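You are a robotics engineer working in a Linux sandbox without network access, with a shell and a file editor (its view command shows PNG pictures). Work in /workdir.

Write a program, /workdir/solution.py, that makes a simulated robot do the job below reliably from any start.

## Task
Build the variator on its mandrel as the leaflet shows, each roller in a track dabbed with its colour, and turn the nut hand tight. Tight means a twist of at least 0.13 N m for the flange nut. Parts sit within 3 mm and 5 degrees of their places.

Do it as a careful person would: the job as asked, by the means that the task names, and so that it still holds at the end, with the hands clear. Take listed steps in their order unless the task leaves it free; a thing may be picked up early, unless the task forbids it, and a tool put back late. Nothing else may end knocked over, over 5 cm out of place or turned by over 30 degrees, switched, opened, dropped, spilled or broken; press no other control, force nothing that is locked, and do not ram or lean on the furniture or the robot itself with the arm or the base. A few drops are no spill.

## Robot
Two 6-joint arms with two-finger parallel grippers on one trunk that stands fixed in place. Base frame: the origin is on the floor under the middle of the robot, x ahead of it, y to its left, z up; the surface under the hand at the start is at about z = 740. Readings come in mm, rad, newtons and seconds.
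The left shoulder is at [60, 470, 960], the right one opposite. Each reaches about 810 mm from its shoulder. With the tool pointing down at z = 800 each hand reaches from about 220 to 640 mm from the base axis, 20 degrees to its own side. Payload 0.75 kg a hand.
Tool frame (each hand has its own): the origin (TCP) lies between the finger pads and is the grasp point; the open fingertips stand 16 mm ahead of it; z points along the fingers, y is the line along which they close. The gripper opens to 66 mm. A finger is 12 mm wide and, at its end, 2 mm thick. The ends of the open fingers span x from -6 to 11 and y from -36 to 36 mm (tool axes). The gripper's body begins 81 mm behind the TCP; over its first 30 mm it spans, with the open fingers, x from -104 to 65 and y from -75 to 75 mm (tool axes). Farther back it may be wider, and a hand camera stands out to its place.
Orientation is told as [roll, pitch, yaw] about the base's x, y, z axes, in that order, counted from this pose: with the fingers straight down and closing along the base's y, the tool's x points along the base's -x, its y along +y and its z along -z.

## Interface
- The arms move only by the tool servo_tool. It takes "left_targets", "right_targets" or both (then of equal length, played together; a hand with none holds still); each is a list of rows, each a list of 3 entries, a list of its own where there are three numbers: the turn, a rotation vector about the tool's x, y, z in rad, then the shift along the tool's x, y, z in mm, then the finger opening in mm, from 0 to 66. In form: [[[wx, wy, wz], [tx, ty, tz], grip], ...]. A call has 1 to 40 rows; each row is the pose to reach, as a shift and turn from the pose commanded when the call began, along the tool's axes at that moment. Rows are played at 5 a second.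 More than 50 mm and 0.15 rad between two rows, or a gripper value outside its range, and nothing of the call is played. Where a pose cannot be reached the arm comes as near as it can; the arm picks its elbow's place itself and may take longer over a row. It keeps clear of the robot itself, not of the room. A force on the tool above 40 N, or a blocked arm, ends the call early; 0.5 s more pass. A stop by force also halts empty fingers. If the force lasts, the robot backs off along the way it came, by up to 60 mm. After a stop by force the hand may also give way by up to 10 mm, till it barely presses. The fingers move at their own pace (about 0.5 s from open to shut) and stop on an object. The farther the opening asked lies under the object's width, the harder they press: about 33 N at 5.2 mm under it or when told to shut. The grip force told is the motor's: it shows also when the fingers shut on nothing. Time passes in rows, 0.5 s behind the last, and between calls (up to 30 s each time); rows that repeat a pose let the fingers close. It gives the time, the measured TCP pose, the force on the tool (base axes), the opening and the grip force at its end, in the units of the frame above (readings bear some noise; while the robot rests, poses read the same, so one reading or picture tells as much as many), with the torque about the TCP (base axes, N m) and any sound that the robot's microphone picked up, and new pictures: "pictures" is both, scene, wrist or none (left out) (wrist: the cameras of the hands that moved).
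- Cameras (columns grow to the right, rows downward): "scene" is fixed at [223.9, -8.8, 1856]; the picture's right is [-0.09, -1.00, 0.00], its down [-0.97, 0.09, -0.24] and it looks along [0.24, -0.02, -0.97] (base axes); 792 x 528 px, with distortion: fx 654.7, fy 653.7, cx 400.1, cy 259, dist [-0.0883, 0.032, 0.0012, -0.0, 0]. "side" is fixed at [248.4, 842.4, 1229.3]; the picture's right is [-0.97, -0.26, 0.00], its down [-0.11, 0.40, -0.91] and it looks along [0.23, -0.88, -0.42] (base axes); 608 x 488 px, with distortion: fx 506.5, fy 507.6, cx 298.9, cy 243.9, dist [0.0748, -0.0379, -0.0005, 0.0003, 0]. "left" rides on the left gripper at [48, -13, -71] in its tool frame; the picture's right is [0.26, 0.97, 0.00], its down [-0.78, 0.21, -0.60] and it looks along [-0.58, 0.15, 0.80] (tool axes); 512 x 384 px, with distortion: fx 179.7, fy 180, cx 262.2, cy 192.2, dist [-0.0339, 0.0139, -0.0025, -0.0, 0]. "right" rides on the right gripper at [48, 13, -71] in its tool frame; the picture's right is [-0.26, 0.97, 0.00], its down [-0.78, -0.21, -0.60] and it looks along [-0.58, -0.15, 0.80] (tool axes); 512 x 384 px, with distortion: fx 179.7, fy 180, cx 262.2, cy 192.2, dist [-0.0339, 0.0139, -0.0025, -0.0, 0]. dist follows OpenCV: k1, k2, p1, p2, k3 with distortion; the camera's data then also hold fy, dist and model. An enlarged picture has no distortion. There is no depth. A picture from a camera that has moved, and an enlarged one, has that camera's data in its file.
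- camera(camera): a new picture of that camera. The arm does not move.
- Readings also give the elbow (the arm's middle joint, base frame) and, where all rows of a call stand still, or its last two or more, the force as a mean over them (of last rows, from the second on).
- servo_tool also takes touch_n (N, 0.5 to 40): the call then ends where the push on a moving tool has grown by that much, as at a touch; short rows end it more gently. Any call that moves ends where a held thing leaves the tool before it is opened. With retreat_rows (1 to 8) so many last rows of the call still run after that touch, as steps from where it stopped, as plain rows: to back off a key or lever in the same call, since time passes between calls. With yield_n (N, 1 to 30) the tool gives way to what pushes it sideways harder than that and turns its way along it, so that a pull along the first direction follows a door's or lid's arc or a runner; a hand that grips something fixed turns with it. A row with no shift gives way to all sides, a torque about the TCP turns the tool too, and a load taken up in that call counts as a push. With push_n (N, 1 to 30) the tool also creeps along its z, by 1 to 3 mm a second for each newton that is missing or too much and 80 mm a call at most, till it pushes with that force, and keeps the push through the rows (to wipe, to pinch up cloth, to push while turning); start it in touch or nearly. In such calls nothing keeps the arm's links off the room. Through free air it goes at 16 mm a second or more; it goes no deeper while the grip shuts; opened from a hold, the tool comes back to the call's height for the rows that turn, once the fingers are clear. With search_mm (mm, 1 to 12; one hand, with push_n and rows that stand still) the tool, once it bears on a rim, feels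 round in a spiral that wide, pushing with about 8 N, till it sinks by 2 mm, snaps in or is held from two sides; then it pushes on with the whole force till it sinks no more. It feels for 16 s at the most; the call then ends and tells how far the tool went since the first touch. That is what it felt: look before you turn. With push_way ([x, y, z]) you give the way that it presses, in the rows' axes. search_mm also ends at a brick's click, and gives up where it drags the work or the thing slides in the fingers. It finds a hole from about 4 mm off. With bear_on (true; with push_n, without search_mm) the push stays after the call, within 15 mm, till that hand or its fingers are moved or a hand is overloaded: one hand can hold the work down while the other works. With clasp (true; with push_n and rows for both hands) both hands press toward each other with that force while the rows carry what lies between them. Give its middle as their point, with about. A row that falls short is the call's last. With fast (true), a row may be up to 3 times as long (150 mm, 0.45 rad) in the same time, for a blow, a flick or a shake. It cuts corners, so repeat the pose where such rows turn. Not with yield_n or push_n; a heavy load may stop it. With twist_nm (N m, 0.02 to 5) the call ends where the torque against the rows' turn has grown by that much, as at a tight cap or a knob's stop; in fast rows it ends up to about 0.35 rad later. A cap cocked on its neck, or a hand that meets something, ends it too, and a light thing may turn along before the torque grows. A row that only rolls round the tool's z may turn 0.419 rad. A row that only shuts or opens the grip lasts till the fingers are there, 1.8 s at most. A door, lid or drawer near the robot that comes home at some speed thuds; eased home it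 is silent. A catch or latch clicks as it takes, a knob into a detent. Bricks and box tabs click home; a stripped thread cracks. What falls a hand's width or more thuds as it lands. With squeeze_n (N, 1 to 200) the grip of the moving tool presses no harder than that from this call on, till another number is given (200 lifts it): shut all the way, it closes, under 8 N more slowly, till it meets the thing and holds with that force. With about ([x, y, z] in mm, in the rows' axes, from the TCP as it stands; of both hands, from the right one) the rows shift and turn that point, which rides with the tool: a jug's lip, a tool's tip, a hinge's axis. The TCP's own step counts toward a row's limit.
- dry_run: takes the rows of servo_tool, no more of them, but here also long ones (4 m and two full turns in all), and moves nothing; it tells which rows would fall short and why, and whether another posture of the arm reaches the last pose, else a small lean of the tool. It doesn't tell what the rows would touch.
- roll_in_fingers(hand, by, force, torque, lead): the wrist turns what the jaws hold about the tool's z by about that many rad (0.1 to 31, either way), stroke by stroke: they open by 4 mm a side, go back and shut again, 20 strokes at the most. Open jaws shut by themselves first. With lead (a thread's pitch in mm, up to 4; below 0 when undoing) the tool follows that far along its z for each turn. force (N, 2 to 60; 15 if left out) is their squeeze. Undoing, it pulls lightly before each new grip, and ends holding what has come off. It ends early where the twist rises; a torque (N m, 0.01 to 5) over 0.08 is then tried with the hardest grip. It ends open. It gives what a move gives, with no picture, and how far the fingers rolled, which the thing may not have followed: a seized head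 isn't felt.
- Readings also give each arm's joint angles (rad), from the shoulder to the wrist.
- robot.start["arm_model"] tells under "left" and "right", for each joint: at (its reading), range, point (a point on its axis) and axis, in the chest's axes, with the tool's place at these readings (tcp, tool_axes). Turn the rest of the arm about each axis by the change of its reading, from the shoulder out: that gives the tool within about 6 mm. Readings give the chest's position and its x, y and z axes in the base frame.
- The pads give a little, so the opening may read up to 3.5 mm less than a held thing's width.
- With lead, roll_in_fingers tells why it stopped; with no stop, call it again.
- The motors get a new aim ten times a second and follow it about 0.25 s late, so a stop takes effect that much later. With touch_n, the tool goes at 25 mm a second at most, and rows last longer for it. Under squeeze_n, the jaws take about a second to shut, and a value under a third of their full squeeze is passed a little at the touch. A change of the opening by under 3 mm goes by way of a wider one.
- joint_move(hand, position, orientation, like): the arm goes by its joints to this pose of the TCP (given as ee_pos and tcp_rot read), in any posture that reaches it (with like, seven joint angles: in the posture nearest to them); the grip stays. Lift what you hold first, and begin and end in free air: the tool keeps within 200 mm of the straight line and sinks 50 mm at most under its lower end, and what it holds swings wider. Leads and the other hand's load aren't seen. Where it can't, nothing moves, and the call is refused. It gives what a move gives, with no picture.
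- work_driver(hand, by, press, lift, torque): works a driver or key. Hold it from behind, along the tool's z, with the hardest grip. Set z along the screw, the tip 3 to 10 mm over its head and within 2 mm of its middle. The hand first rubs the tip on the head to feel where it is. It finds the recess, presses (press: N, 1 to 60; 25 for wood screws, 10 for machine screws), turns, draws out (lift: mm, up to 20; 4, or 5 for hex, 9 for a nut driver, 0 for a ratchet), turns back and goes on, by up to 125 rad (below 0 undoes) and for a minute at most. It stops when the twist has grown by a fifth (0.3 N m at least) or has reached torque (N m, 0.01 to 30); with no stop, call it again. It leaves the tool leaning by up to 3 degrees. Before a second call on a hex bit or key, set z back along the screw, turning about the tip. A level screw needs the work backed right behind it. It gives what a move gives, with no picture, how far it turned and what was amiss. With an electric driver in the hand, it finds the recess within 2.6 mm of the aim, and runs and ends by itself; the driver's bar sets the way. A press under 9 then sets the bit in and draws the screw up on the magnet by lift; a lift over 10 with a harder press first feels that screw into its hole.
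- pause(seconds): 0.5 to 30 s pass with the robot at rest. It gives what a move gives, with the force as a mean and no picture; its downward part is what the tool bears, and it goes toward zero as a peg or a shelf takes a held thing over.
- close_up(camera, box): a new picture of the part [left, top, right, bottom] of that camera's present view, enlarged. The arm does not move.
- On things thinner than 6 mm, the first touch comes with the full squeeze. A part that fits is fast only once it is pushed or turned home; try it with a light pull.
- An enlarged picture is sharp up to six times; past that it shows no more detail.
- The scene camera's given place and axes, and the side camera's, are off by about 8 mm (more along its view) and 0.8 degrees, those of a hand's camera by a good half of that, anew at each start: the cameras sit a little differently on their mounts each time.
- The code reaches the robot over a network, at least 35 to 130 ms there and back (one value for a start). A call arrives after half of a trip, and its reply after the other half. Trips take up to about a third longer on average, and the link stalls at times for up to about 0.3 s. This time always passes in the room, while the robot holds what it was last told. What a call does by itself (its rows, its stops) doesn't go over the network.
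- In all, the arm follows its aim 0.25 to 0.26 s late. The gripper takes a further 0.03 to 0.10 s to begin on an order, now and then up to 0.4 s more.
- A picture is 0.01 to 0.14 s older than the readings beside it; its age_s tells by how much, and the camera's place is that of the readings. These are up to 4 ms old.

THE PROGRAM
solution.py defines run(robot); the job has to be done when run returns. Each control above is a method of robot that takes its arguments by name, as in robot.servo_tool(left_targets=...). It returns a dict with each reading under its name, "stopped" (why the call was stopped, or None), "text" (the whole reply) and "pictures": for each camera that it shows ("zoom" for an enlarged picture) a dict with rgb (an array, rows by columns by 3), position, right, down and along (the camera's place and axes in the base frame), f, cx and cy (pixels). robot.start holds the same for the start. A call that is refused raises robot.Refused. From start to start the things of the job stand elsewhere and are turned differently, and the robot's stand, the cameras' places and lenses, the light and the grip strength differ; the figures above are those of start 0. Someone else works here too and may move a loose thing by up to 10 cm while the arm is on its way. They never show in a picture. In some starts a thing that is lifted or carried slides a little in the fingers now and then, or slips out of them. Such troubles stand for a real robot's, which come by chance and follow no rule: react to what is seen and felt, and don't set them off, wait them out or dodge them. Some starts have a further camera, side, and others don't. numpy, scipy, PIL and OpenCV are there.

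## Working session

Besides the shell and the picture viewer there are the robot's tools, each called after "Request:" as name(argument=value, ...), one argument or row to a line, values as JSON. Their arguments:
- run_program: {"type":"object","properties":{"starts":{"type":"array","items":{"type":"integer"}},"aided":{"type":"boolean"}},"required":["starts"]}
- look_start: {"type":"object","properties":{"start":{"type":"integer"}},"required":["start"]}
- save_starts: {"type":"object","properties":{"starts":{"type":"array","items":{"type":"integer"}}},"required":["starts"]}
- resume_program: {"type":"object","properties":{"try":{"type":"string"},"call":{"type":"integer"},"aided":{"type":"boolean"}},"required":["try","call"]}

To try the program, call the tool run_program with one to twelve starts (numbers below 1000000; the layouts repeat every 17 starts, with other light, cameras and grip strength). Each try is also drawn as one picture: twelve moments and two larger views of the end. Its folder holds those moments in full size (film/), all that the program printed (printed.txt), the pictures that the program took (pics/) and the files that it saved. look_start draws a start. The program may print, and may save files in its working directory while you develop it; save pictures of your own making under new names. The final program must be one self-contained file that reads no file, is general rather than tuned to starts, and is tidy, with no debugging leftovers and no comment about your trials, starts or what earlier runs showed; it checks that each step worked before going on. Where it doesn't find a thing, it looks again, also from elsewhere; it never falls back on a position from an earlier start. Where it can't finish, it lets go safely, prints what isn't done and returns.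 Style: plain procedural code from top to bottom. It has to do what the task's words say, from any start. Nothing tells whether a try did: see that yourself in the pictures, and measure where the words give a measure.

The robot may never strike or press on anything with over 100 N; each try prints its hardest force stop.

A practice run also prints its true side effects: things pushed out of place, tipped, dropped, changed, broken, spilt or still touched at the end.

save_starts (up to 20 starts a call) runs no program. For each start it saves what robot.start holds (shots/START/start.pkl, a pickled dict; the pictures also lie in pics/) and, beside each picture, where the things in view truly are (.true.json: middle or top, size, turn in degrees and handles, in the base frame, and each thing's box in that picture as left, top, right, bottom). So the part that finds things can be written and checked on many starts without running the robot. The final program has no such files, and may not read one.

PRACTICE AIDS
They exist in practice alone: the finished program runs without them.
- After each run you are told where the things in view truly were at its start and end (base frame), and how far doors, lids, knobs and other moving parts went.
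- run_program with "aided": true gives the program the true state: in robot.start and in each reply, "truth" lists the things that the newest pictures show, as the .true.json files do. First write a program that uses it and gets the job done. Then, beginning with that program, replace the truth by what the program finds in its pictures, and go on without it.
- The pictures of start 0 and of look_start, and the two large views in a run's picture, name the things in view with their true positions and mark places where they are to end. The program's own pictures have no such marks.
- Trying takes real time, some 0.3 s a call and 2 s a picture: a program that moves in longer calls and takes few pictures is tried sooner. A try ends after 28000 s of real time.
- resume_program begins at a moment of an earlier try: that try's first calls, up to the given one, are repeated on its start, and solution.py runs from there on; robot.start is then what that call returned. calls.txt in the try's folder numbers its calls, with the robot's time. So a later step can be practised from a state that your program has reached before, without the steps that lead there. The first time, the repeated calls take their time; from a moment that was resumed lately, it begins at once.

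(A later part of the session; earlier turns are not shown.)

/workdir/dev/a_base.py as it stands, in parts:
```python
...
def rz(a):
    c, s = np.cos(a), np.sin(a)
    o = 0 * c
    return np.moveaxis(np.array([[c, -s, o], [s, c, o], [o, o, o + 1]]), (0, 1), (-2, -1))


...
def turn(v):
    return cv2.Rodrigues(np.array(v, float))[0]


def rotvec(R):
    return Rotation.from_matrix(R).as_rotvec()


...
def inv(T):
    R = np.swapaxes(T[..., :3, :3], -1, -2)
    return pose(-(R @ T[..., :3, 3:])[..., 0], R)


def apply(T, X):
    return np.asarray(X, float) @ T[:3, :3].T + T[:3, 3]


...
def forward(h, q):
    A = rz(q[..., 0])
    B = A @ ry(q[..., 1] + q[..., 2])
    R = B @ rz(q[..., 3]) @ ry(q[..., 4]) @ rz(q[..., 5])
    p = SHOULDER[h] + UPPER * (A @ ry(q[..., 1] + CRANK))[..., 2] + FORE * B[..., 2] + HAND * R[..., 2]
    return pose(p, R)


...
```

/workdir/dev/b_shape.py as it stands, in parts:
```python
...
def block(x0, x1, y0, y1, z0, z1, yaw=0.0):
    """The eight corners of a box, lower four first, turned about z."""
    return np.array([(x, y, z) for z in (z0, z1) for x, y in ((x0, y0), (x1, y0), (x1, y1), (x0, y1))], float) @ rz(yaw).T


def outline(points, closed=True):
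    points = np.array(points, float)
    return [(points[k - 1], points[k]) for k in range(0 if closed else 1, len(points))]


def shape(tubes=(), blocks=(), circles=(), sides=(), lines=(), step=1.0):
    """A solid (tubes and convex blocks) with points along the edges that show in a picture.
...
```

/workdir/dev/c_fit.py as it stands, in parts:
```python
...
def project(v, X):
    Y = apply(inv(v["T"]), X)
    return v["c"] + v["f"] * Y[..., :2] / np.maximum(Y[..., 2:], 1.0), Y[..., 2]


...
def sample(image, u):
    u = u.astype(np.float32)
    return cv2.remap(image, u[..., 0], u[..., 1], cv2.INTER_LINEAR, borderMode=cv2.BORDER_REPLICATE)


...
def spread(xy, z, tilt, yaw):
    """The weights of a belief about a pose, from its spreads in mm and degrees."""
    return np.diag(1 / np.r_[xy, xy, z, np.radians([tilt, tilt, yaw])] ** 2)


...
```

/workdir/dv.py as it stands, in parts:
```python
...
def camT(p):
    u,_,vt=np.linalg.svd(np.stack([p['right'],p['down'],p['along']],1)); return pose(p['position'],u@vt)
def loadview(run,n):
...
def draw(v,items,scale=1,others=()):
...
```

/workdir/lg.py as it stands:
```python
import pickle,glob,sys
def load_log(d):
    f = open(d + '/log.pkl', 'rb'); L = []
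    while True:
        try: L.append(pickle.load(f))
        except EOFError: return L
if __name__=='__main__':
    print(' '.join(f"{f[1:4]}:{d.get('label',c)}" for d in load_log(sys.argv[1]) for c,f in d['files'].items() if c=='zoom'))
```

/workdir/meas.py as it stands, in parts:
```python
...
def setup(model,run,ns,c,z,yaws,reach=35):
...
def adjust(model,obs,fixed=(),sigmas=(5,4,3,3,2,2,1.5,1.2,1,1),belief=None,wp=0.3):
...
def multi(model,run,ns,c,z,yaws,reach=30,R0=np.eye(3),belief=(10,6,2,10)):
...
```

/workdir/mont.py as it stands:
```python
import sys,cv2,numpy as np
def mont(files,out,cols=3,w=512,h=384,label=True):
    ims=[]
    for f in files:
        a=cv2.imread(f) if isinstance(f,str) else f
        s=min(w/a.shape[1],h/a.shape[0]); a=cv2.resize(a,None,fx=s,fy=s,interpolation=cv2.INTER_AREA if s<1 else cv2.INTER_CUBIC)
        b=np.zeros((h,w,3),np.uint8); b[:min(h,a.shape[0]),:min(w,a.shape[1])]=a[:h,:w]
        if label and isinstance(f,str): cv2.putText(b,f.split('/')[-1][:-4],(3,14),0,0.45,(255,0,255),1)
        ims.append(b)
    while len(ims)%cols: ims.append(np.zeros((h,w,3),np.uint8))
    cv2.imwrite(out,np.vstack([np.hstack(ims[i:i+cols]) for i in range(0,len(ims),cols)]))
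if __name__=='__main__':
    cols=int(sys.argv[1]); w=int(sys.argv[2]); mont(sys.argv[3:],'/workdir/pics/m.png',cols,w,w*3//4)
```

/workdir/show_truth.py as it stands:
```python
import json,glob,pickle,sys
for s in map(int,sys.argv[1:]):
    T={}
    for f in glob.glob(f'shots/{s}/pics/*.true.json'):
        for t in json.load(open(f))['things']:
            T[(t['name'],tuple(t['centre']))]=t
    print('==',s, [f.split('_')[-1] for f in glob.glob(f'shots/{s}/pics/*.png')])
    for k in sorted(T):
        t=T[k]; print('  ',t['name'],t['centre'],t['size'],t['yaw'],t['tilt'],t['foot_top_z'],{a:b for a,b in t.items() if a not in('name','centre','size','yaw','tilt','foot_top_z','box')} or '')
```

View /workdir/pics/m.png

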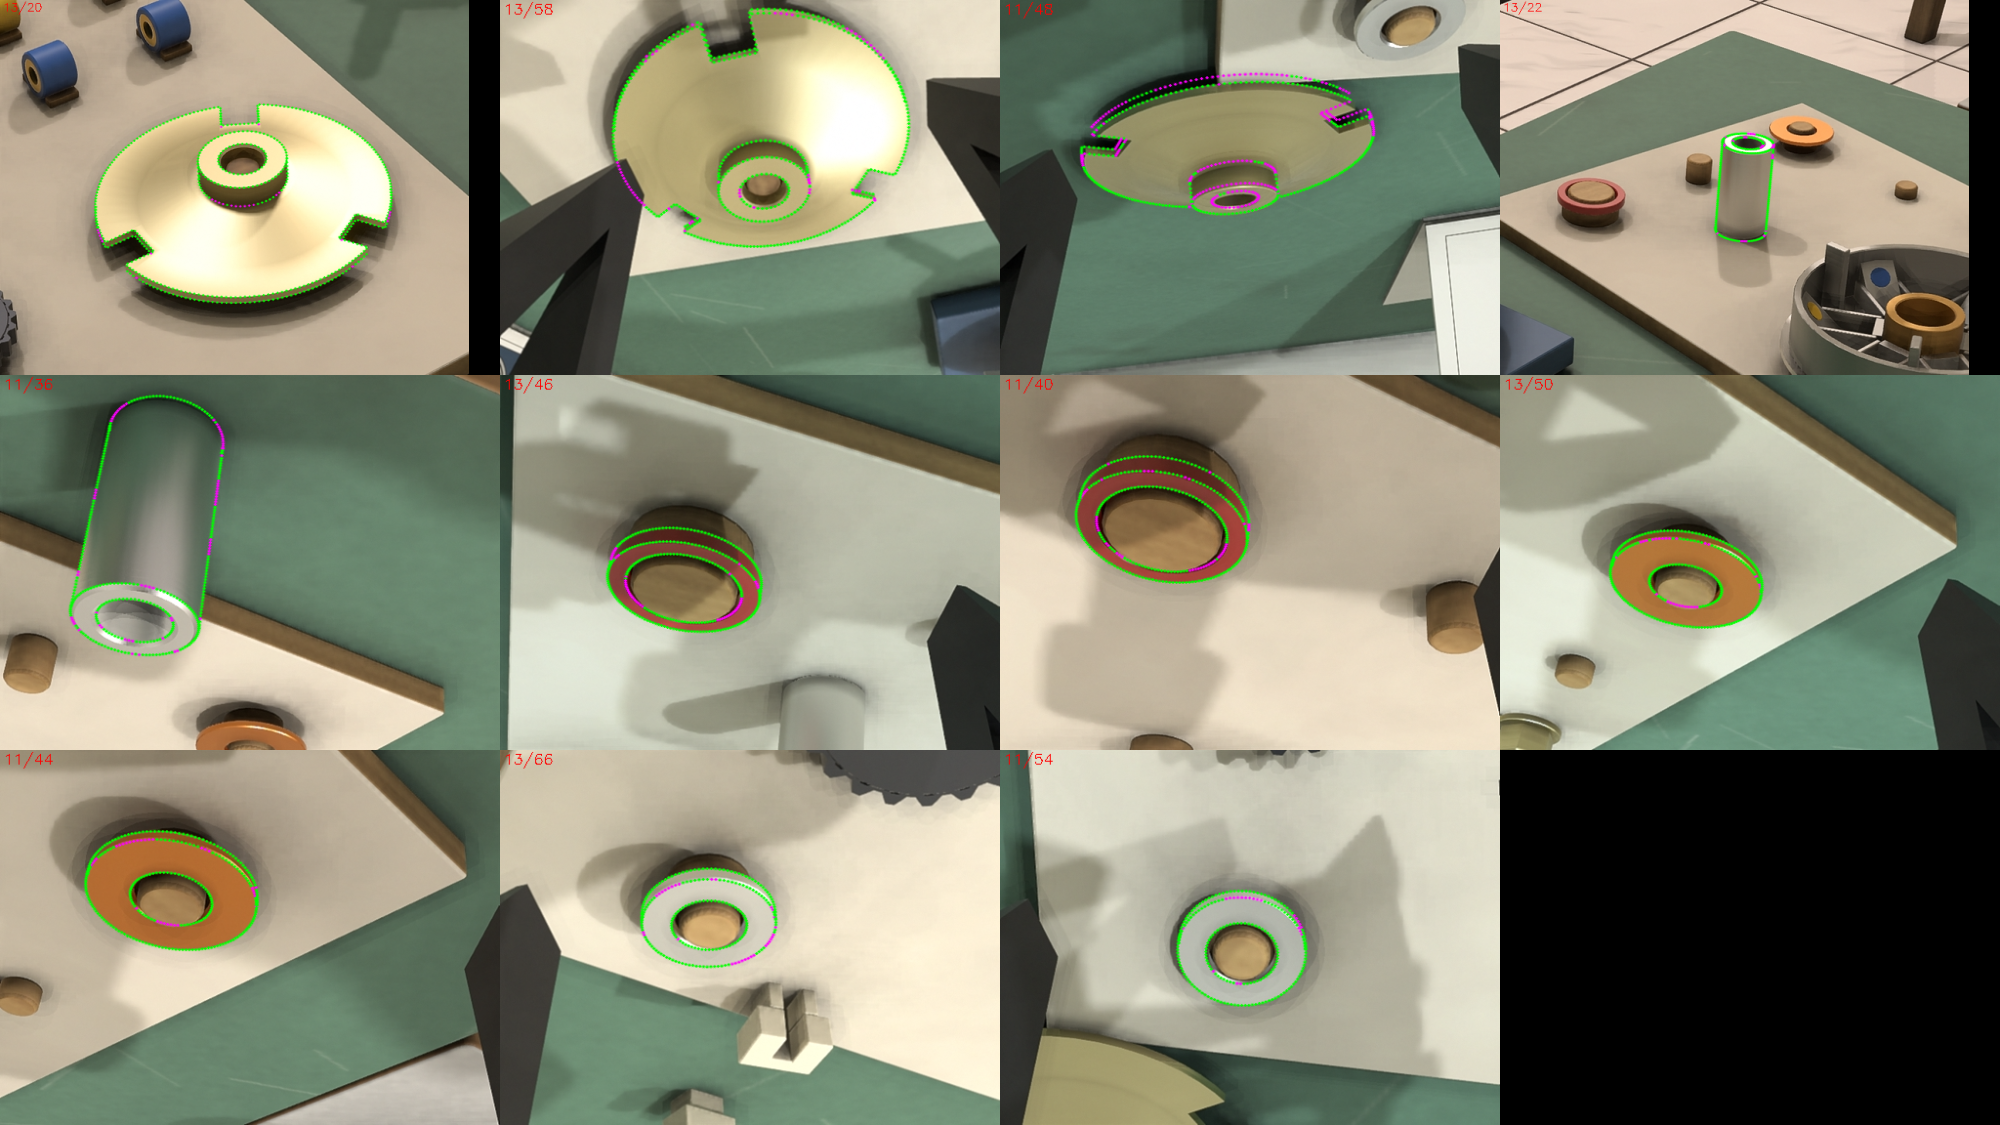

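```bash
cd /workdir
cat > m5.py <<'E'
from meas import *
ims=[]
def gear(p):
    lines=[]; N=p_n
    for k in range(N):
        for z in (p['zt'],p['zb']): lines+=outline(np.array([(p['rr'],-p['wr'],z),(p['R'],-p['wt'],z),(p['R'],p['wt'],z),(p['rr'],p['wr'],z)])@rz(k*2*np.pi/N).T,False)
    return shape(tubes=[(p['rb'],p['rr'],0,p['h'])],blocks=[block(17,p['R']-.3,-p['wt'],p['wt'],p['zb'],p['zt'],k*2*np.pi/N) for k in range(N)],circles=[(p['rc'],p['h']),(p['rb'],p['h'])],lines=lines,step=0.7)
gear.p=dict(R=20.5,rr=18.4,rc=18,wr=1.7,wt=0.7,zt=6.5,zb=0.5,h=7,rb=8)
def nut(p):
    a=p['af']; e=a/np.sqrt(3); H=[(2*e*np.cos(t),2*e*np.sin(t)) for t in np.arange(6)*np.pi/3+np.pi/6]
    lines=outline([(*u,p['h']) for u in H])+outline([(*u,p['f']) for u in H])+[((*u,p['f']),(*u,p['h'])) for u in H]
    return shape(tubes=[(p['rb'],p['R'],0,p['f'])],blocks=[block(p['rb'],a,-e,e,p['f'],p['h'],k*np.pi/3) for k in range(6)],circles=[(p['R'],0),(p['R'],p['f']),(p['rb'],p['h'])],lines=lines,step=0.7)
nut.p=dict(af=8.5,h=12,f=2,R=11.5,rb=6)
def slider(p):
    lines=[];bl=[]
    for x0,x1,w,z0,z1 in ((p['x0'],p['x1'],p['W'],p['zc'],p['h']),(p['u0'],p['u1'],p['w'],0,p['zc'])):
        U=[(x0,-w),(x1,-w),(x1,-p['s']),(p['xs'],-p['s']),(p['xs'],p['s']),(x1,p['s']),(x1,w),(x0,w)]
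        lines+=outline([(*u,z0) for u in U])+outline([(*u,z1) for u in U])*(z1==p['h'])+[((*u,z0),(*u,z1)) for u in U]
        bl+=[block(x0,p['xs'],-w,w,z0,z1),block(x0,x1,p['s'],w,z0,z1),block(x0,x1,-w,-p['s'],z0,z1)]
    return shape(blocks=bl,lines=lines,step=0.7)
slider.p=dict(x0=-6.5,x1=6.5,W=9,zc=7,h=15,u0=-4.5,u1=6.5,w=6,s=2.3,xs=-1)
def roller(p):
    return shape(tubes=[(p['rb'],p['R'],-p['h'],p['h'])],circles=[(r,s*z) for s in(-1,1) for r,z in ((p['R'],p['hc']),(p['rb'],p['h']),(p['rc'],p['h']))],sides=[(p['R'],-p['hc'],p['hc'])],step=0.7)
roller.p=dict(R=9,h=7,hc=6.5,rb=3,rc=6.2)
def mandrel(p):
    b=block(-75,75,-65,65,0,p['hb'])
    return shape(tubes=[(0,p['R'],p['z0'],p['z1']),(0,40,p['z1'],p['z1']+3),(0,22,p['z1'],p['z1']+6),(0,p['rs'],50,p['zs']),(0,5,120,p['zt']),(0,48,p['hb']+12,p['z0'])],blocks=[b],
      circles=[(p['R'],p['z1']),(p['R'],p['z0']),(p['rs'],p['zc']),(p['rs'],p['zs']),(p['rt'],p['zt'])],sides=[(p['rs'],p['zc'],p['zs']),(p['rth'],p['zs']+2,p['zt']-1)],lines=b[BLOCK_EDGES],step=1.5)
mandrel.p=dict(hb=12.5,R=59,z0=45.6,z1=47.9,zc=57,zs=122.4,zt=137.5,rs=7,rt=5.0,rth=5.9)
if __name__=='__main__':
  for p_n in (24,26):
    print('gear',p_n); o=multi(gear,A,[60,62,21],(475,-310),755,np.arange(5)*72/p_n)+multi(gear,B,[50,52],(548,-256),755,np.arange(5)*72/p_n)
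    g=dict(gear.p); m=adjust(gear,o,fixed=('R',),sigmas=(3,2,2,1.5,1.2,1,1),belief=spread(10,10,1,1)); gear.p=g; ims+=[draw(v,[(m,T)]) for v,T in (o[1],)]
  print('nut'); o=multi(nut,A,[52,54,19],(522,326),749,range(0,60,10))
  m=adjust(nut,o,fixed=('af',),sigmas=(4,3,3,2,2,1.5,1.2,1,1),belief=spread(10,10,1,10)); ims+=[draw(v,[(m,T)]) for v,T in o[:2]]
  o=setup(mandrel,A,[12,18,24,26,28],(358,22),740,[1])+setup(mandrel,B,[6,12,18,20],(466,61),740,[-17])
  m=adjust(mandrel,o); ims+=[draw(v,[(m,T)]) for v,T in (o[1],o[3],o[4],o[6])]
  mont(ims,'pics/m.png',4,500,375)
E
python3 m5.py | cut -c1-250;  python3 show_truth.py 13 | grep -E "slider|yellow"
```

```text
gear 24
13/60 0.4 [-10.   2.   4.] [ 0.  1. 10.]; 13/62 0.41 [-6.  5.  1.] [1. 1. 6.]; 13/21 0.55 [-3.  6.  1.] [1. 0. 9.]; 
11/50 0.42 [-6. -2.  1.] [1. 1. 3.]; 11/52 0.41 [-6. -1. -2.] [ 1.  1. -1.]; 
gear R=20.50 rr=18.57(1.42) rc=18.18 wr=2.01(1.15) wt=0.47 zt=6.40(1.03) zb=0.52(1.03) h=6.93(1.03) rb=7.95 [0.37 0.37 0.48 0.41 0.36]
gear 26
13/60 0.37 [-9.  2.  4.] [0. 0. 2.]; 13/62 0.38 [-5.  4.  0.] [-0.  0. -0.]; 13/21 0.53 [-5.  7. -0.] [1. 1. 1.]; 
11/50 0.41 [-6. -2.  1.] [0. 1. 1.]; 11/52 0.39 [-4. -2. -4.] [-1. -0.  4.]; 
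gear R=20.50 rr=18.61(1.41) rc=18.22 wr=2.01(1.16) wt=0.43 zt=6.43(1.03) zb=0.39(1.03) h=6.94(1.03) rb=7.97 [0.35 0.35 0.47 0.36 0.34]
nut
13/52 0.76 [-10. -10.   1.] [ 1. -0. 47.]; 13/54 0.65 [ -8. -16.   5.] [ 2.  1. 47.]; 13/19 0.72 [-16.   0.  -1.] [-0.  0. -9.]; 
nut af=8.50 h=12.73 f=2.46 R=11.64 rb=6.48 [0.73 0.67 0.68]
13/12 0.81 [ 6.74 17.91  6.13] [ 0.1  -1.13  1.33]
13/18 0.79 [-6.81 10.57 -0.08] [0.18 0.6  0.89]
13/24 0.82 [ 4.51 -5.17  4.79] [ 1.27 -1.85 -1.37]
13/26 0.74 [ -3.79 -10.13   5.15] [ 0.9  -1.68 -2.27]
13/28 0.74 [ -1.26 -11.67   3.32] [ 0.24 -2.72  0.85]
11/6 0.81 [-12.22 -13.48   4.96] [ -1.08   0.36 -17.61]
11/12 0.84 [-0.31 -5.16 -1.54] [ -0.27   0.1  -17.19]
11/18 0.81 [ 5.16 -3.05  7.99] [  1.22  -4.66 -19.3 ]
11/20 0.78 [-6.51 -6.63  8.11] [  1.36  -3.74 -20.38]
mandrel hb=12.46 R=59.16 z0=45.46 z1=47.89 zc=58.29 zs=122.53 zt=135.25 rs=6.99 rt=4.94 rth=5.87 [0.81 0.78 0.79 0.72 0.75 0.8  0.84 0.77 0.79]
   nylon slider [411.0, -277.0, 756.0] [13.0, 18.0, 15.0] 29.0 0 [749.0, 764.0] 
   nylon slider [564.0, -288.0, 756.0] [13.0, 18.0, 15.0] -177.0 0 [749.0, 764.0] 
   nylon slider [631.0, -281.0, 747.0] [13.0, 18.0, 15.0] -13.0 0 [740.0, 755.0] 
   yellow roller [333.0, -247.0, 758.0] [18.0, 18.0, 14.0] 172.0 90 [749.0, 767.0] 
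   yellow roller [340.0, -199.0, 758.0] [18.0, 18.0, 14.0] 172.0 90 [749.0, 767.0] 
   yellow roller [347.0, -152.0, 758.0] [18.0, 18.0, 14.0] 172.0 90 [749.0, 767.0] 
```

```bash
cd /workdir; cp pics/m.png pics/m0.png; cat > m6.py <<'E'
from m5 import *
print('slider')
o=multi(slider,A,[72],(411,-277),749,range(0,360,15),reach=300)[:0]
o=multi(slider,A,[64,66,14,21],(564,-288),749,[-177,3])+multi(slider,A,[14,21,15],(411,-277),749,[29,209])+multi(slider,A,[72,14],(631,-281),740,[-13,167])
m=adjust(slider,o,fixed=('W','x1'),sigmas=(5,4,3,3,2,2,1.5,1.2,1,1),belief=spread(10,10,1,10)); ims+=[draw(v,[(m,T)]) for v,T in (o[0],o[1],o[5],o[7])]
o=multi(roller,A,[68,70],(333,-247),758,[-8],R0=turn([np.pi/2,0,0]))+multi(roller,A,[68,70],(378,-253),758,[-8],R0=turn([np.pi/2,0,0]),reach=15)
m=adjust(roller,o,fixed=('R',),sigmas=(5,4,3,3,2,2,1.5,1.2,1,1),belief=spread(10,10,3,3)); ims+=[draw(v,[(m,T)]) for v,T in o]
mont(ims,'pics/m.png',4,500,375)
cv2.imwrite('pics/m.png',np.vstack([cv2.imread('pics/m0.png'),cv2.imread('pics/m.png')]))
E
python3 m6.py | cut -c1-250
```

```text
sliderTraceback (most recent call last):
  File "/workdir/m6.py", line 3, in <module>
    o=multi(slider,A,[72],(411,-277),749,range(0,360,15),reach=300)[:0]
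      ~~~~~^^^^^^^^^^^^^^^^^^^^^^^^^^^^^^^^^^^^^^^^^^^^^^^^^^^^^^^^
  File "/workdir/meas.py", line 67, in multi
    out.append([v,best[0]]); print(v['name'],round(best[1],2),(best[0][:3,3]-[c[0],c[1],z]).round(0),np.degrees(rotvec(best[0][:3,:3])).round(0),end='; ')
                  ~~~~^^^
TypeError: 'NoneType' object is not subscriptable
```

View /workdir/pics/m.png

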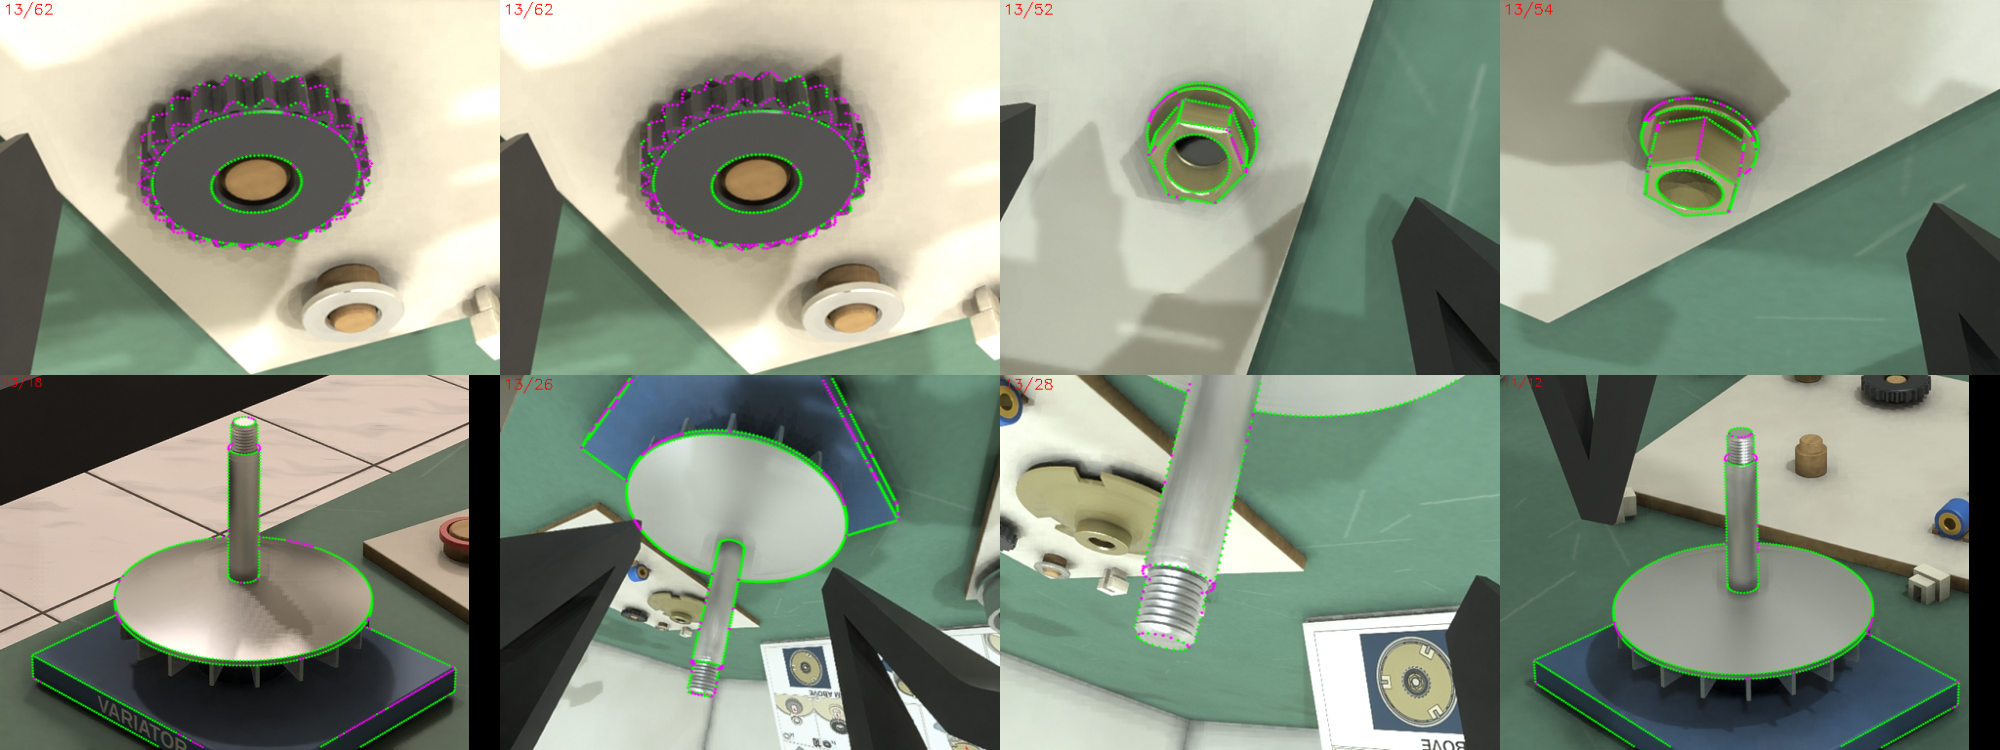

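```bash
cd /workdir; sed -i '3d' m6.py; sed -i '$d' m6.py; cat >> m6.py <<'E'
import m5
m5.p_n=24
o=multi(gear,A,[60],(475,-310),755,[0]); v,T=o[0]; t=np.arange(720)*np.pi/360
s=sample(v['rgb'],project(v,apply(T,np.stack([19.6*np.cos(t),19.6*np.sin(t),6.5+0*t],1)))[0][None])[0].sum(1); F=np.abs(np.fft.rfft(s))[15:40]; print('teeth',15+F.argsort()[::-1][:3])
E
python3 m6.py | cut -c1-250
```

```text
slider
13/64 0.67 [-5.  2. -1.] [   0.    0. -178.]; 13/66 0.69 [-4.  1. -4.] [   1.    1. -180.]; 13/14 0.74 [15.  2. -2.] [   2.   -0. -176.]; 13/21 0.7 [-12.  12. -10.] [   0.    0. -177.]; 
13/14 0.71 [ 9. 10. -1.] [-0. -1. 29.]; 13/21 0.75 [-14.  12.  -8.] [ 0.  0. 28.]; 13/15 0.74 [ 9. 11. -0.] [-1. -1. 29.]; 
13/72 0.72 [-2.  5. -2.] [ -1.  -1. -16.]; 13/14 0.73 [21. -6. -5.] [ -0.  -2. -14.]; Traceback (most recent call last):
  File "/workdir/m6.py", line 4, in <module>
    m=adjust(slider,o,fixed=('W','x1'),sigmas=(5,4,3,3,2,2,1.5,1.2,1,1),belief=spread(10,10,1,10)); ims+=[draw(v,[(m,T)]) for v,T in (o[0],o[1],o[5],o[7])]
  File "/workdir/meas.py", line 35, in adjust
    m=model(p); ms=[]
  File "/workdir/m5.py", line 18, in slider
    lines+=outline([(*u,z0) for u in U])+outline([(*u,z1) for u in U])*(z1==p['h'])+[((*u,z0),(*u,z1)) for u in U]
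                                         ~~~~~~~~~~~~~~~~~~~~~~~~~~~~~^^~~~~~~~~~~~
TypeError: can't multiply sequence by non-int of type 'numpy.bool'
```

```bash
cd /workdir; sed -i "s/\*(z1==p\['h'\])/*int(z1==p['h'])/" m5.py; python3 m6.py | cut -c1-250 | tail -n +5
```

```text
slider x0=-6.34 x1=6.50 W=9.00 zc=7.42 h=15.04 u0=-4.43 u1=6.49 w=6.00 s=2.65 xs=-2.09 [0.76 0.74 0.73 0.75 0.69 0.77 0.72 0.75 0.74]Traceback (most recent call last):
  File "/workdir/m6.py", line 5, in <module>
    o=multi(roller,A,[68,70],(333,-247),758,[-8],R0=turn([np.pi/2,0,0]))+multi(roller,A,[68,70],(378,-253),758,[-8],R0=turn([np.pi/2,0,0]),reach=15)
      ~~~~~^^^^^^^^^^^^^^^^^^^^^^^^^^^^^^^^^^^^^^^^^^^^^^^^^^^^^^^^^^^^^
  File "/workdir/meas.py", line 67, in multi
    out.append([v,best[0]]); print(v['name'],round(best[1],2),(best[0][:3,3]-[c[0],c[1],z]).round(0),np.degrees(rotvec(best[0][:3,:3])).round(0),end='; ')
                  ~~~~^^^
TypeError: 'NoneType' object is not subscriptable
```

View /workdir/pics/m.png

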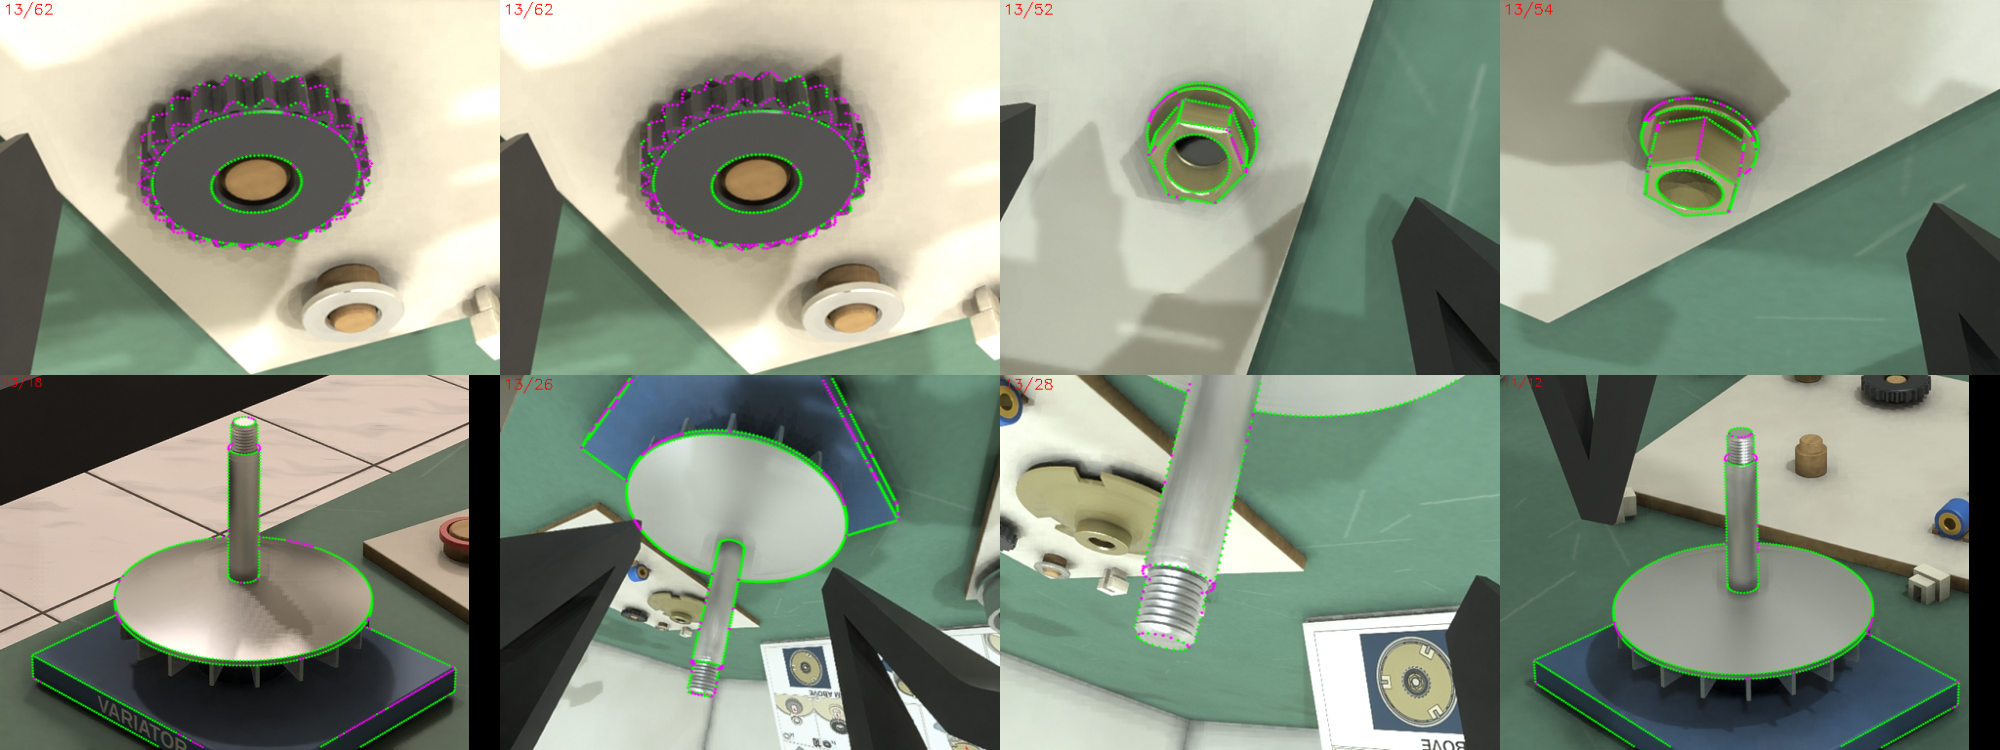

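```bash
cd /workdir; sed -i 's/(333,-247),758/(347,-152),758/; s/(378,-253),758/(392,-158),758/' m6.py; python3 m6.py | cut -c1-250 | tail -n +5
```

```text
slider x0=-6.34 x1=6.50 W=9.00 zc=7.42 h=15.04 u0=-4.43 u1=6.49 w=6.00 s=2.65 xs=-2.09 [0.76 0.74 0.73 0.75 0.69 0.77 0.72 0.75 0.74]
13/68 0.83 [38. -9. -1.] [90. -8. -8.]; 13/70 0.85 [-2. -6. -0.] [89. -7. -7.]; 
13/68 0.83 [-7. -3. -1.] [90. -8. -8.]; 13/70 0.76 [-3. -8. -1.] [88. -8. -8.]; 
roller R=9.00 h=6.95 hc=6.55 rb=3.41 rc=6.42 [0.82 0.91 0.82 0.91]
13/60 0.39 [-8.  2.  2.] [-1. -2. -2.]; 
teeth [22 21 23]
```

View /workdir/pics/m.png

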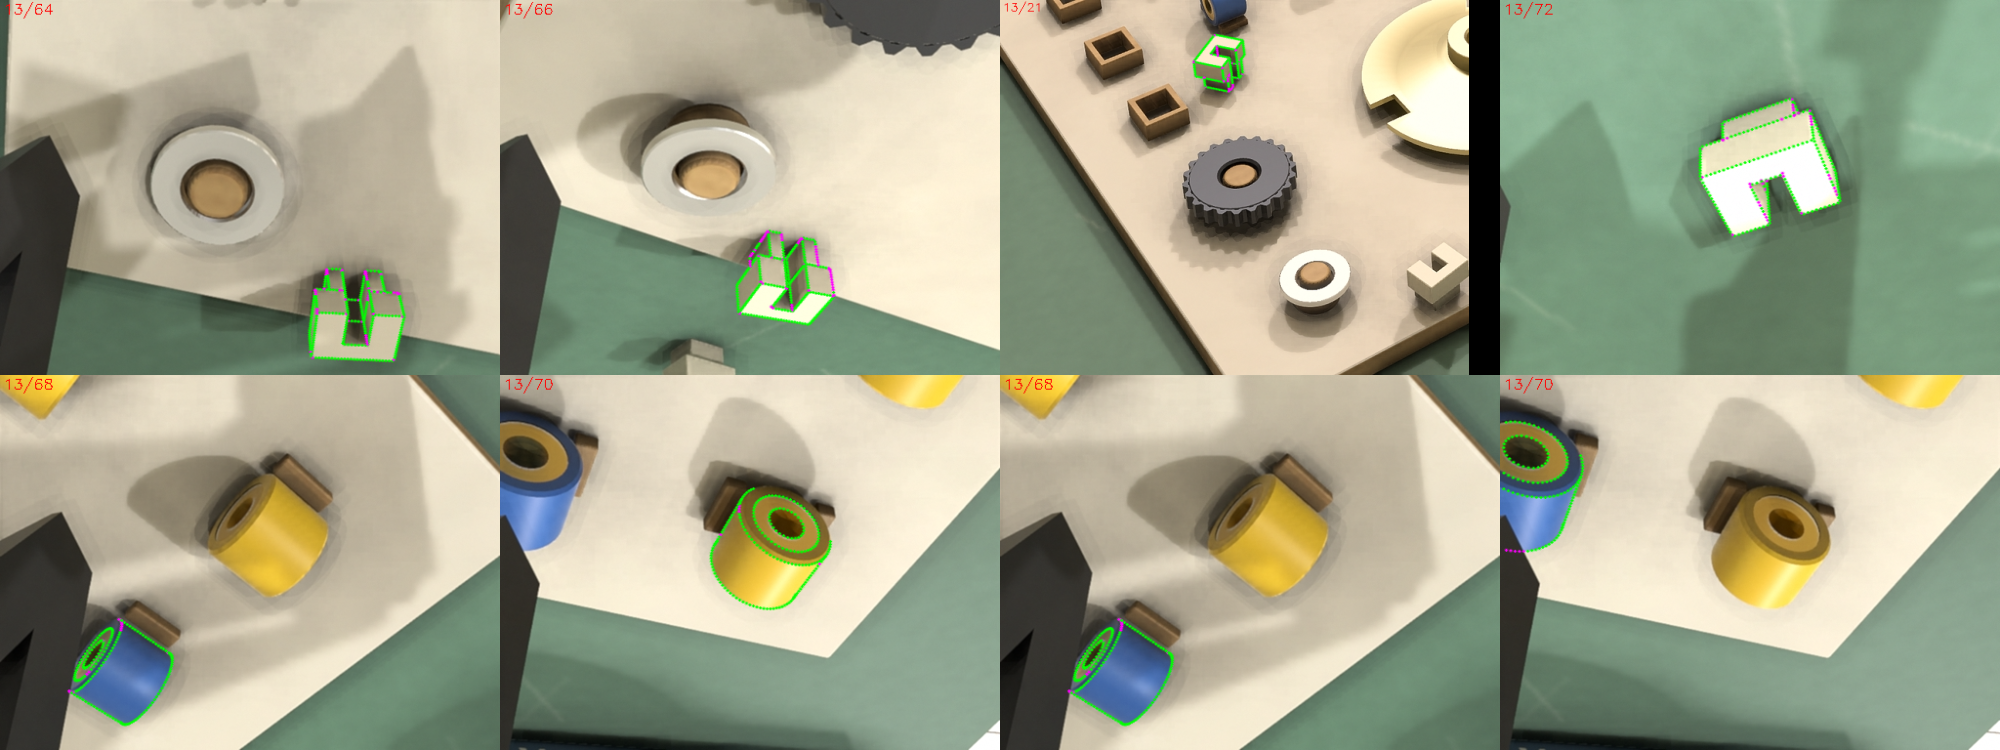

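```bash
cd /workdir
python3 - <<'E'
from dv import *
a=loadview('runs/009_start13',47); b=loadview('runs/009_start13',63)
ims=[]
for v in (a,b):
    im=np.ascontiguousarray(v['raw'][...,::-1]); im=(255*(im/255.)**0.6).astype(np.uint8); ims.append(cv2.resize(im,None,fx=2,fy=2,interpolation=cv2.INTER_CUBIC))
cv2.imwrite('pics/m.png',np.hstack(ims))
E
cd runs/009_start13; python3 -c "
import sys; sys.path.insert(0,'/workdir')
from mont import *; import glob
mont(sorted(glob.glob('v00[68]*'))+glob.glob('v010*'),'/workdir/pics/m0.png',3,683,520)
a=cv2.imread('/workdir/pics/m.png'); b=cv2.imread('/workdir/pics/m0.png')[:,:2048]; cv2.imwrite('/workdir/pics/m.png',np.vstack([a,b]))"
```

```text
(no output)
```

View /workdir/pics/m.png

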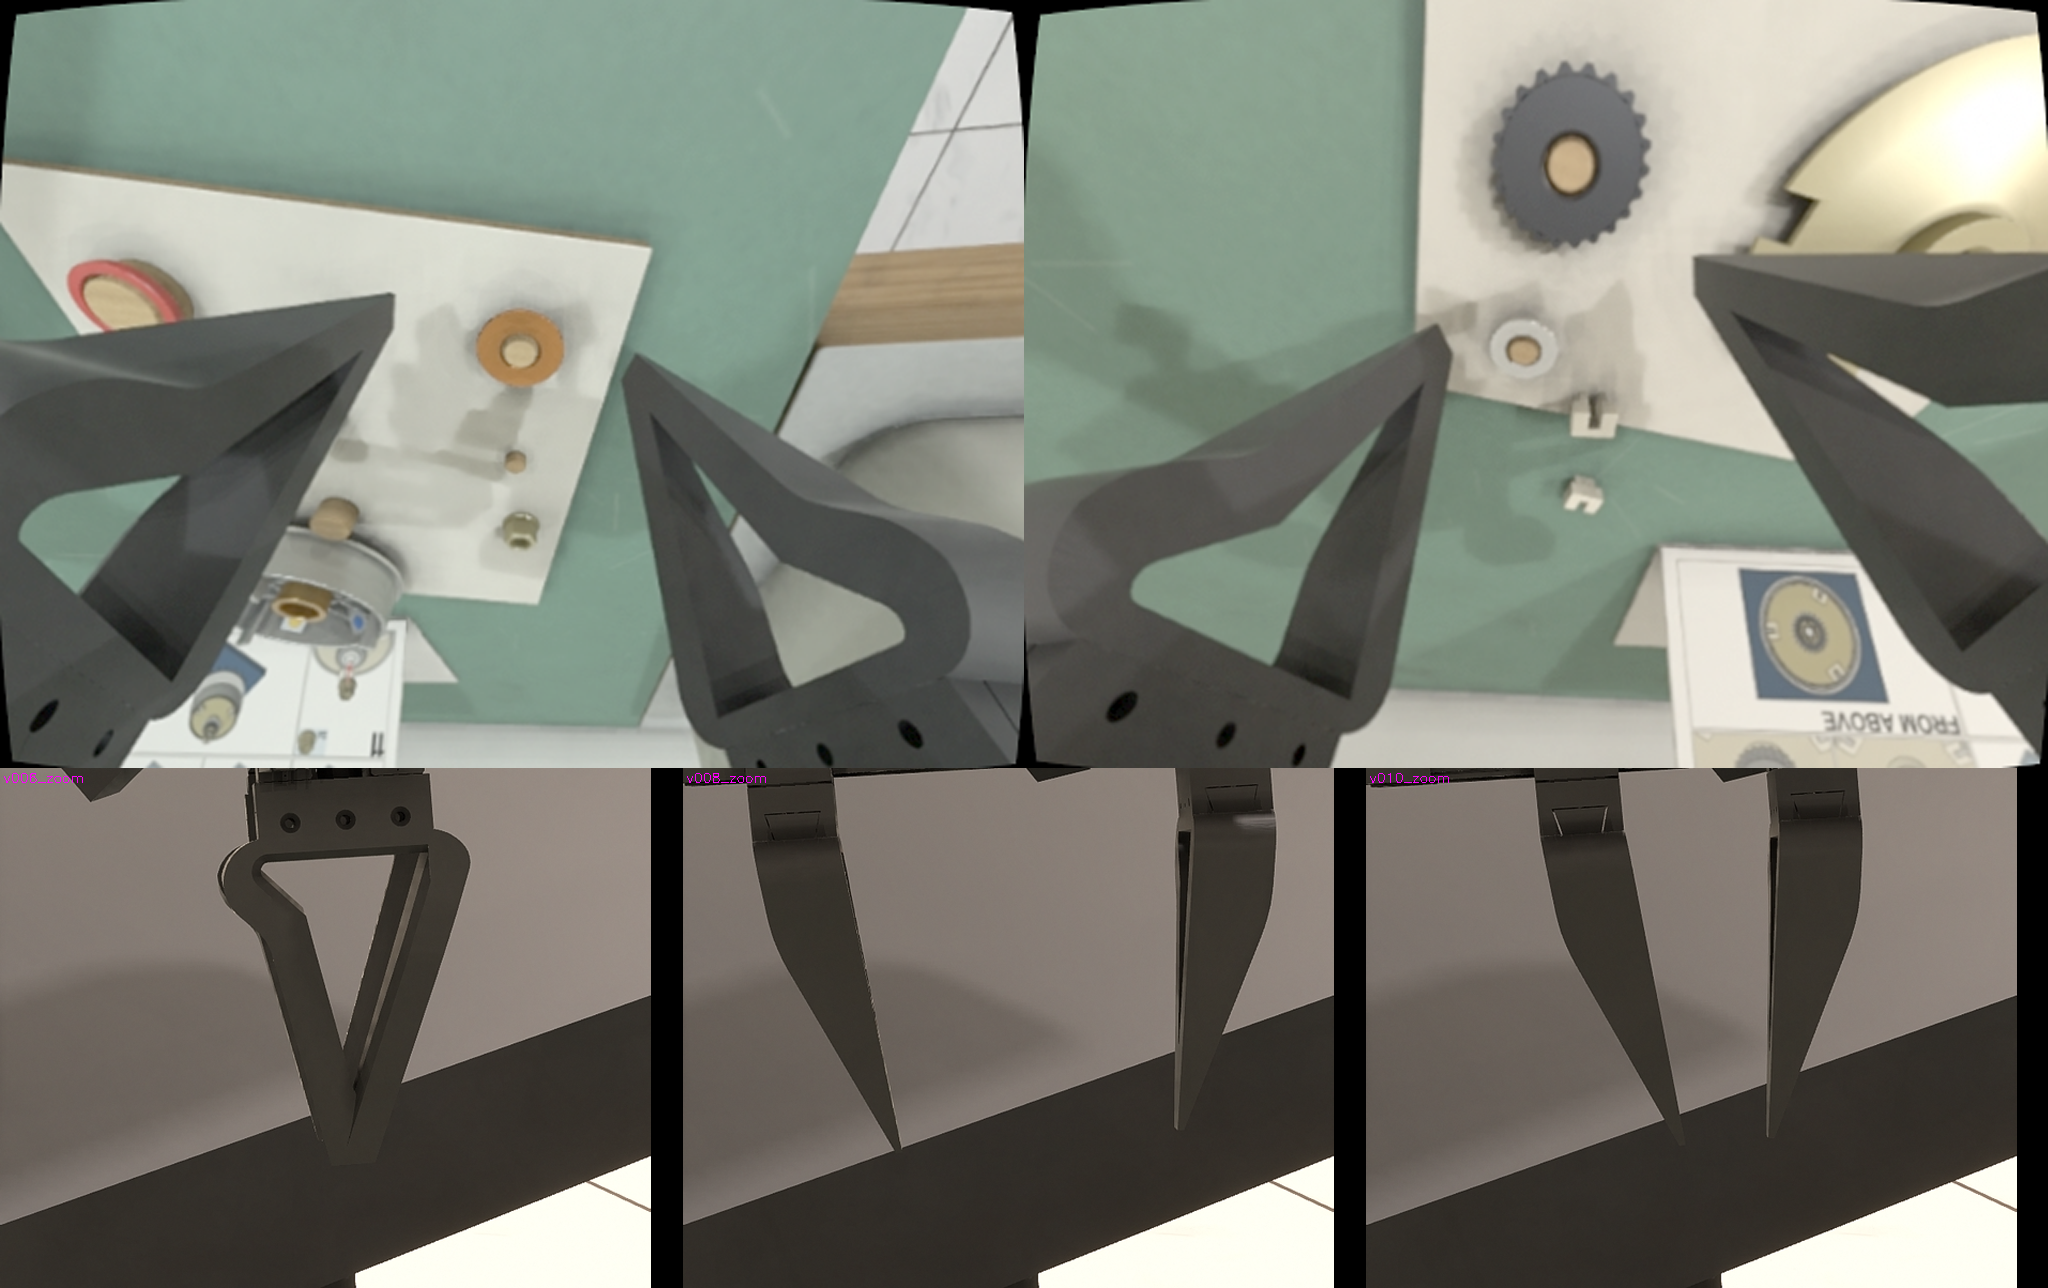

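```bash
cd /workdir; python3 - <<'E'
from dv import *
np.set_printoptions(precision=4)
L=load_log('runs/009_start13')
n=0
for i,d in enumerate(L):
    if d['tag']=='go' and d['files'] and L[i+1]['tag']=='zoom':
        h=d['hand']; p=d['pictures'][h]; z=L[i+1]['pictures']['zoom']
        T=forward(h,d['q'])
        if n in (0,20): print(p); print(z); print(L[i+1].keys())
        if n%6==0: print(h,(inv(T)@camT(p))[:3].T.ravel(), (inv(camT(p))@camT(z))[:3,3], np.degrees(rotvec((inv(camT(p))@camT(z))[:3,:3])))
        n+=1
# stiffness
E=[];Tq=[]
for r in ('009_start13','009_start11','008_start11','008_start13'):
  for d in load_log('runs/'+r):
    if d['tag']=='go' and not d['stopped']:
        h=d['hand']; q=d['q']; T=forward(h,q); J=np.zeros((6,6))
        for j in range(6):
            T2=forward(h,q+1e-5*np.eye(6)[j]); J[:3,j]=(T2[:3,3]-T[:3,3])/1e-5/1000; J[3:,j]=rotvec(T2[:3,:3]@T[:3,:3].T)/1e-5
        Tq.append(J.T@np.r_[d[h+'_ft_force'],d[h+'_wrist_torque']]); E.append(d['qc']-q)
E=np.array(E);Tq=np.array(Tq)
for j in range(6): print(j,np.polyfit(E[:,j],Tq[:,j],1),np.corrcoef(E[:,j],Tq[:,j])[0,1].round(2),E[:,j].std())
E
```

```text
{'position': array([277.9,  90.8, 960.5]), 'right': array([ 0.6618,  0.7494, -0.0217]), 'down': array([ 0.5728, -0.4868,  0.6594]), 'along': array([ 0.4837, -0.4488, -0.7514]), 'f': 179.7, 'cx': 262.2, 'cy': 192.2, 'fy': 180.0, 'dist': array([-0.0339,  0.0139, -0.0025, -0.    ,  0.    ]), 'model': 'radial', 'age_s': 0.028}
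{'position': array([277.9,  90.9, 960.5]), 'right': array([ 0.6618,  0.7494, -0.0215]), 'down': array([ 0.573 , -0.4871,  0.6591]), 'along': array([ 0.4835, -0.4485, -0.7517]), 'f': 356.6, 'cx': 247.1, 'cy': 227.5, 'age_s': 0.035}
dict_keys(['stopped', '1.98 times; it has an f, cx and cy of its own', 'truth', 'pictures', 'tag', 'cam', 'label', 'files'])
left [  0.2556   0.9668   0.0002  -0.7759   0.2053  -0.5965  -0.5767   0.1523   0.8026  47.5645 -12.6624 -71.0412] [ 0.0749 -0.0487 -0.0449] [0.0262 0.0071 0.0062]
left [  0.2562   0.9666   0.0003  -0.7754   0.2058  -0.597   -0.5771   0.1527   0.8022  47.3972 -12.8357 -70.9234] [ 0.2134 -0.5366 -0.2766] [ 0.0251 -0.0003  0.0142]
left [  0.2565   0.9665   0.0009  -0.7755   0.2064  -0.5967  -0.5769   0.1523   0.8025  47.5094 -12.9434 -70.7786] [0. 0. 0.] [ 0.0043 -0.0004 -0.0028]
right [ -0.2558   0.9667   0.0012  -0.7758  -0.2046  -0.5969  -0.5768  -0.1536   0.8023  47.9674  12.6288 -71.4104] [-0.0004 -0.1194  0.1604] [ 0.0082  0.0003 -0.0025]
{'position': array([ 457.6, -311.5,  872.5]), 'right': array([-0.0707,  0.9975, -0.0045]), 'down': array([0.8002, 0.0592, 0.5969]), 'along': array([ 0.5957,  0.0386, -0.8023]), 'f': 179.7, 'cx': 262.2, 'cy': 192.2, 'fy': 180.0, 'dist': array([-0.0339,  0.0139, -0.0025, -0.    ,  0.    ]), 'model': 'radial', 'age_s': 0.026}
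{'position': array([ 457.6, -311.5,  872.5]), 'right': array([-0.0707,  0.9975, -0.0045]), 'down': array([0.8001, 0.0592, 0.5969]), 'along': array([ 0.5958,  0.0387, -0.8022]), 'f': 723.0, 'cx': 273.0, 'cy': 263.0, 'age_s': 0.019}
dict_keys(['stopped', '4.02 times; it has an f, cx and cy of its own', 'truth', 'pictures', 'tag', 'cam', 'label', 'files'])
right [ -0.2566   0.9665   0.0005  -0.7755  -0.2056  -0.5969  -0.5768  -0.1535   0.8023  47.7111  12.7257 -71.1442] [-0.0594 -0.0537 -0.0599] [ 0.0041 -0.0081 -0.0058]
0 [-28.0949  -0.0406] -0.33 0.004104693138935269
1 [-36.7038  -1.6269] -0.33 0.007208545205957291
2 [-31.9163  -1.5299] -0.27 0.007392741791406215
3 [5.4866 0.0166] 0.18 0.006969177400657081
4 [ 3.3595 -0.4407] 0.03 0.005809891622945212
5 [-3.4823 -0.0025] -0.39 0.008671884359025217
```

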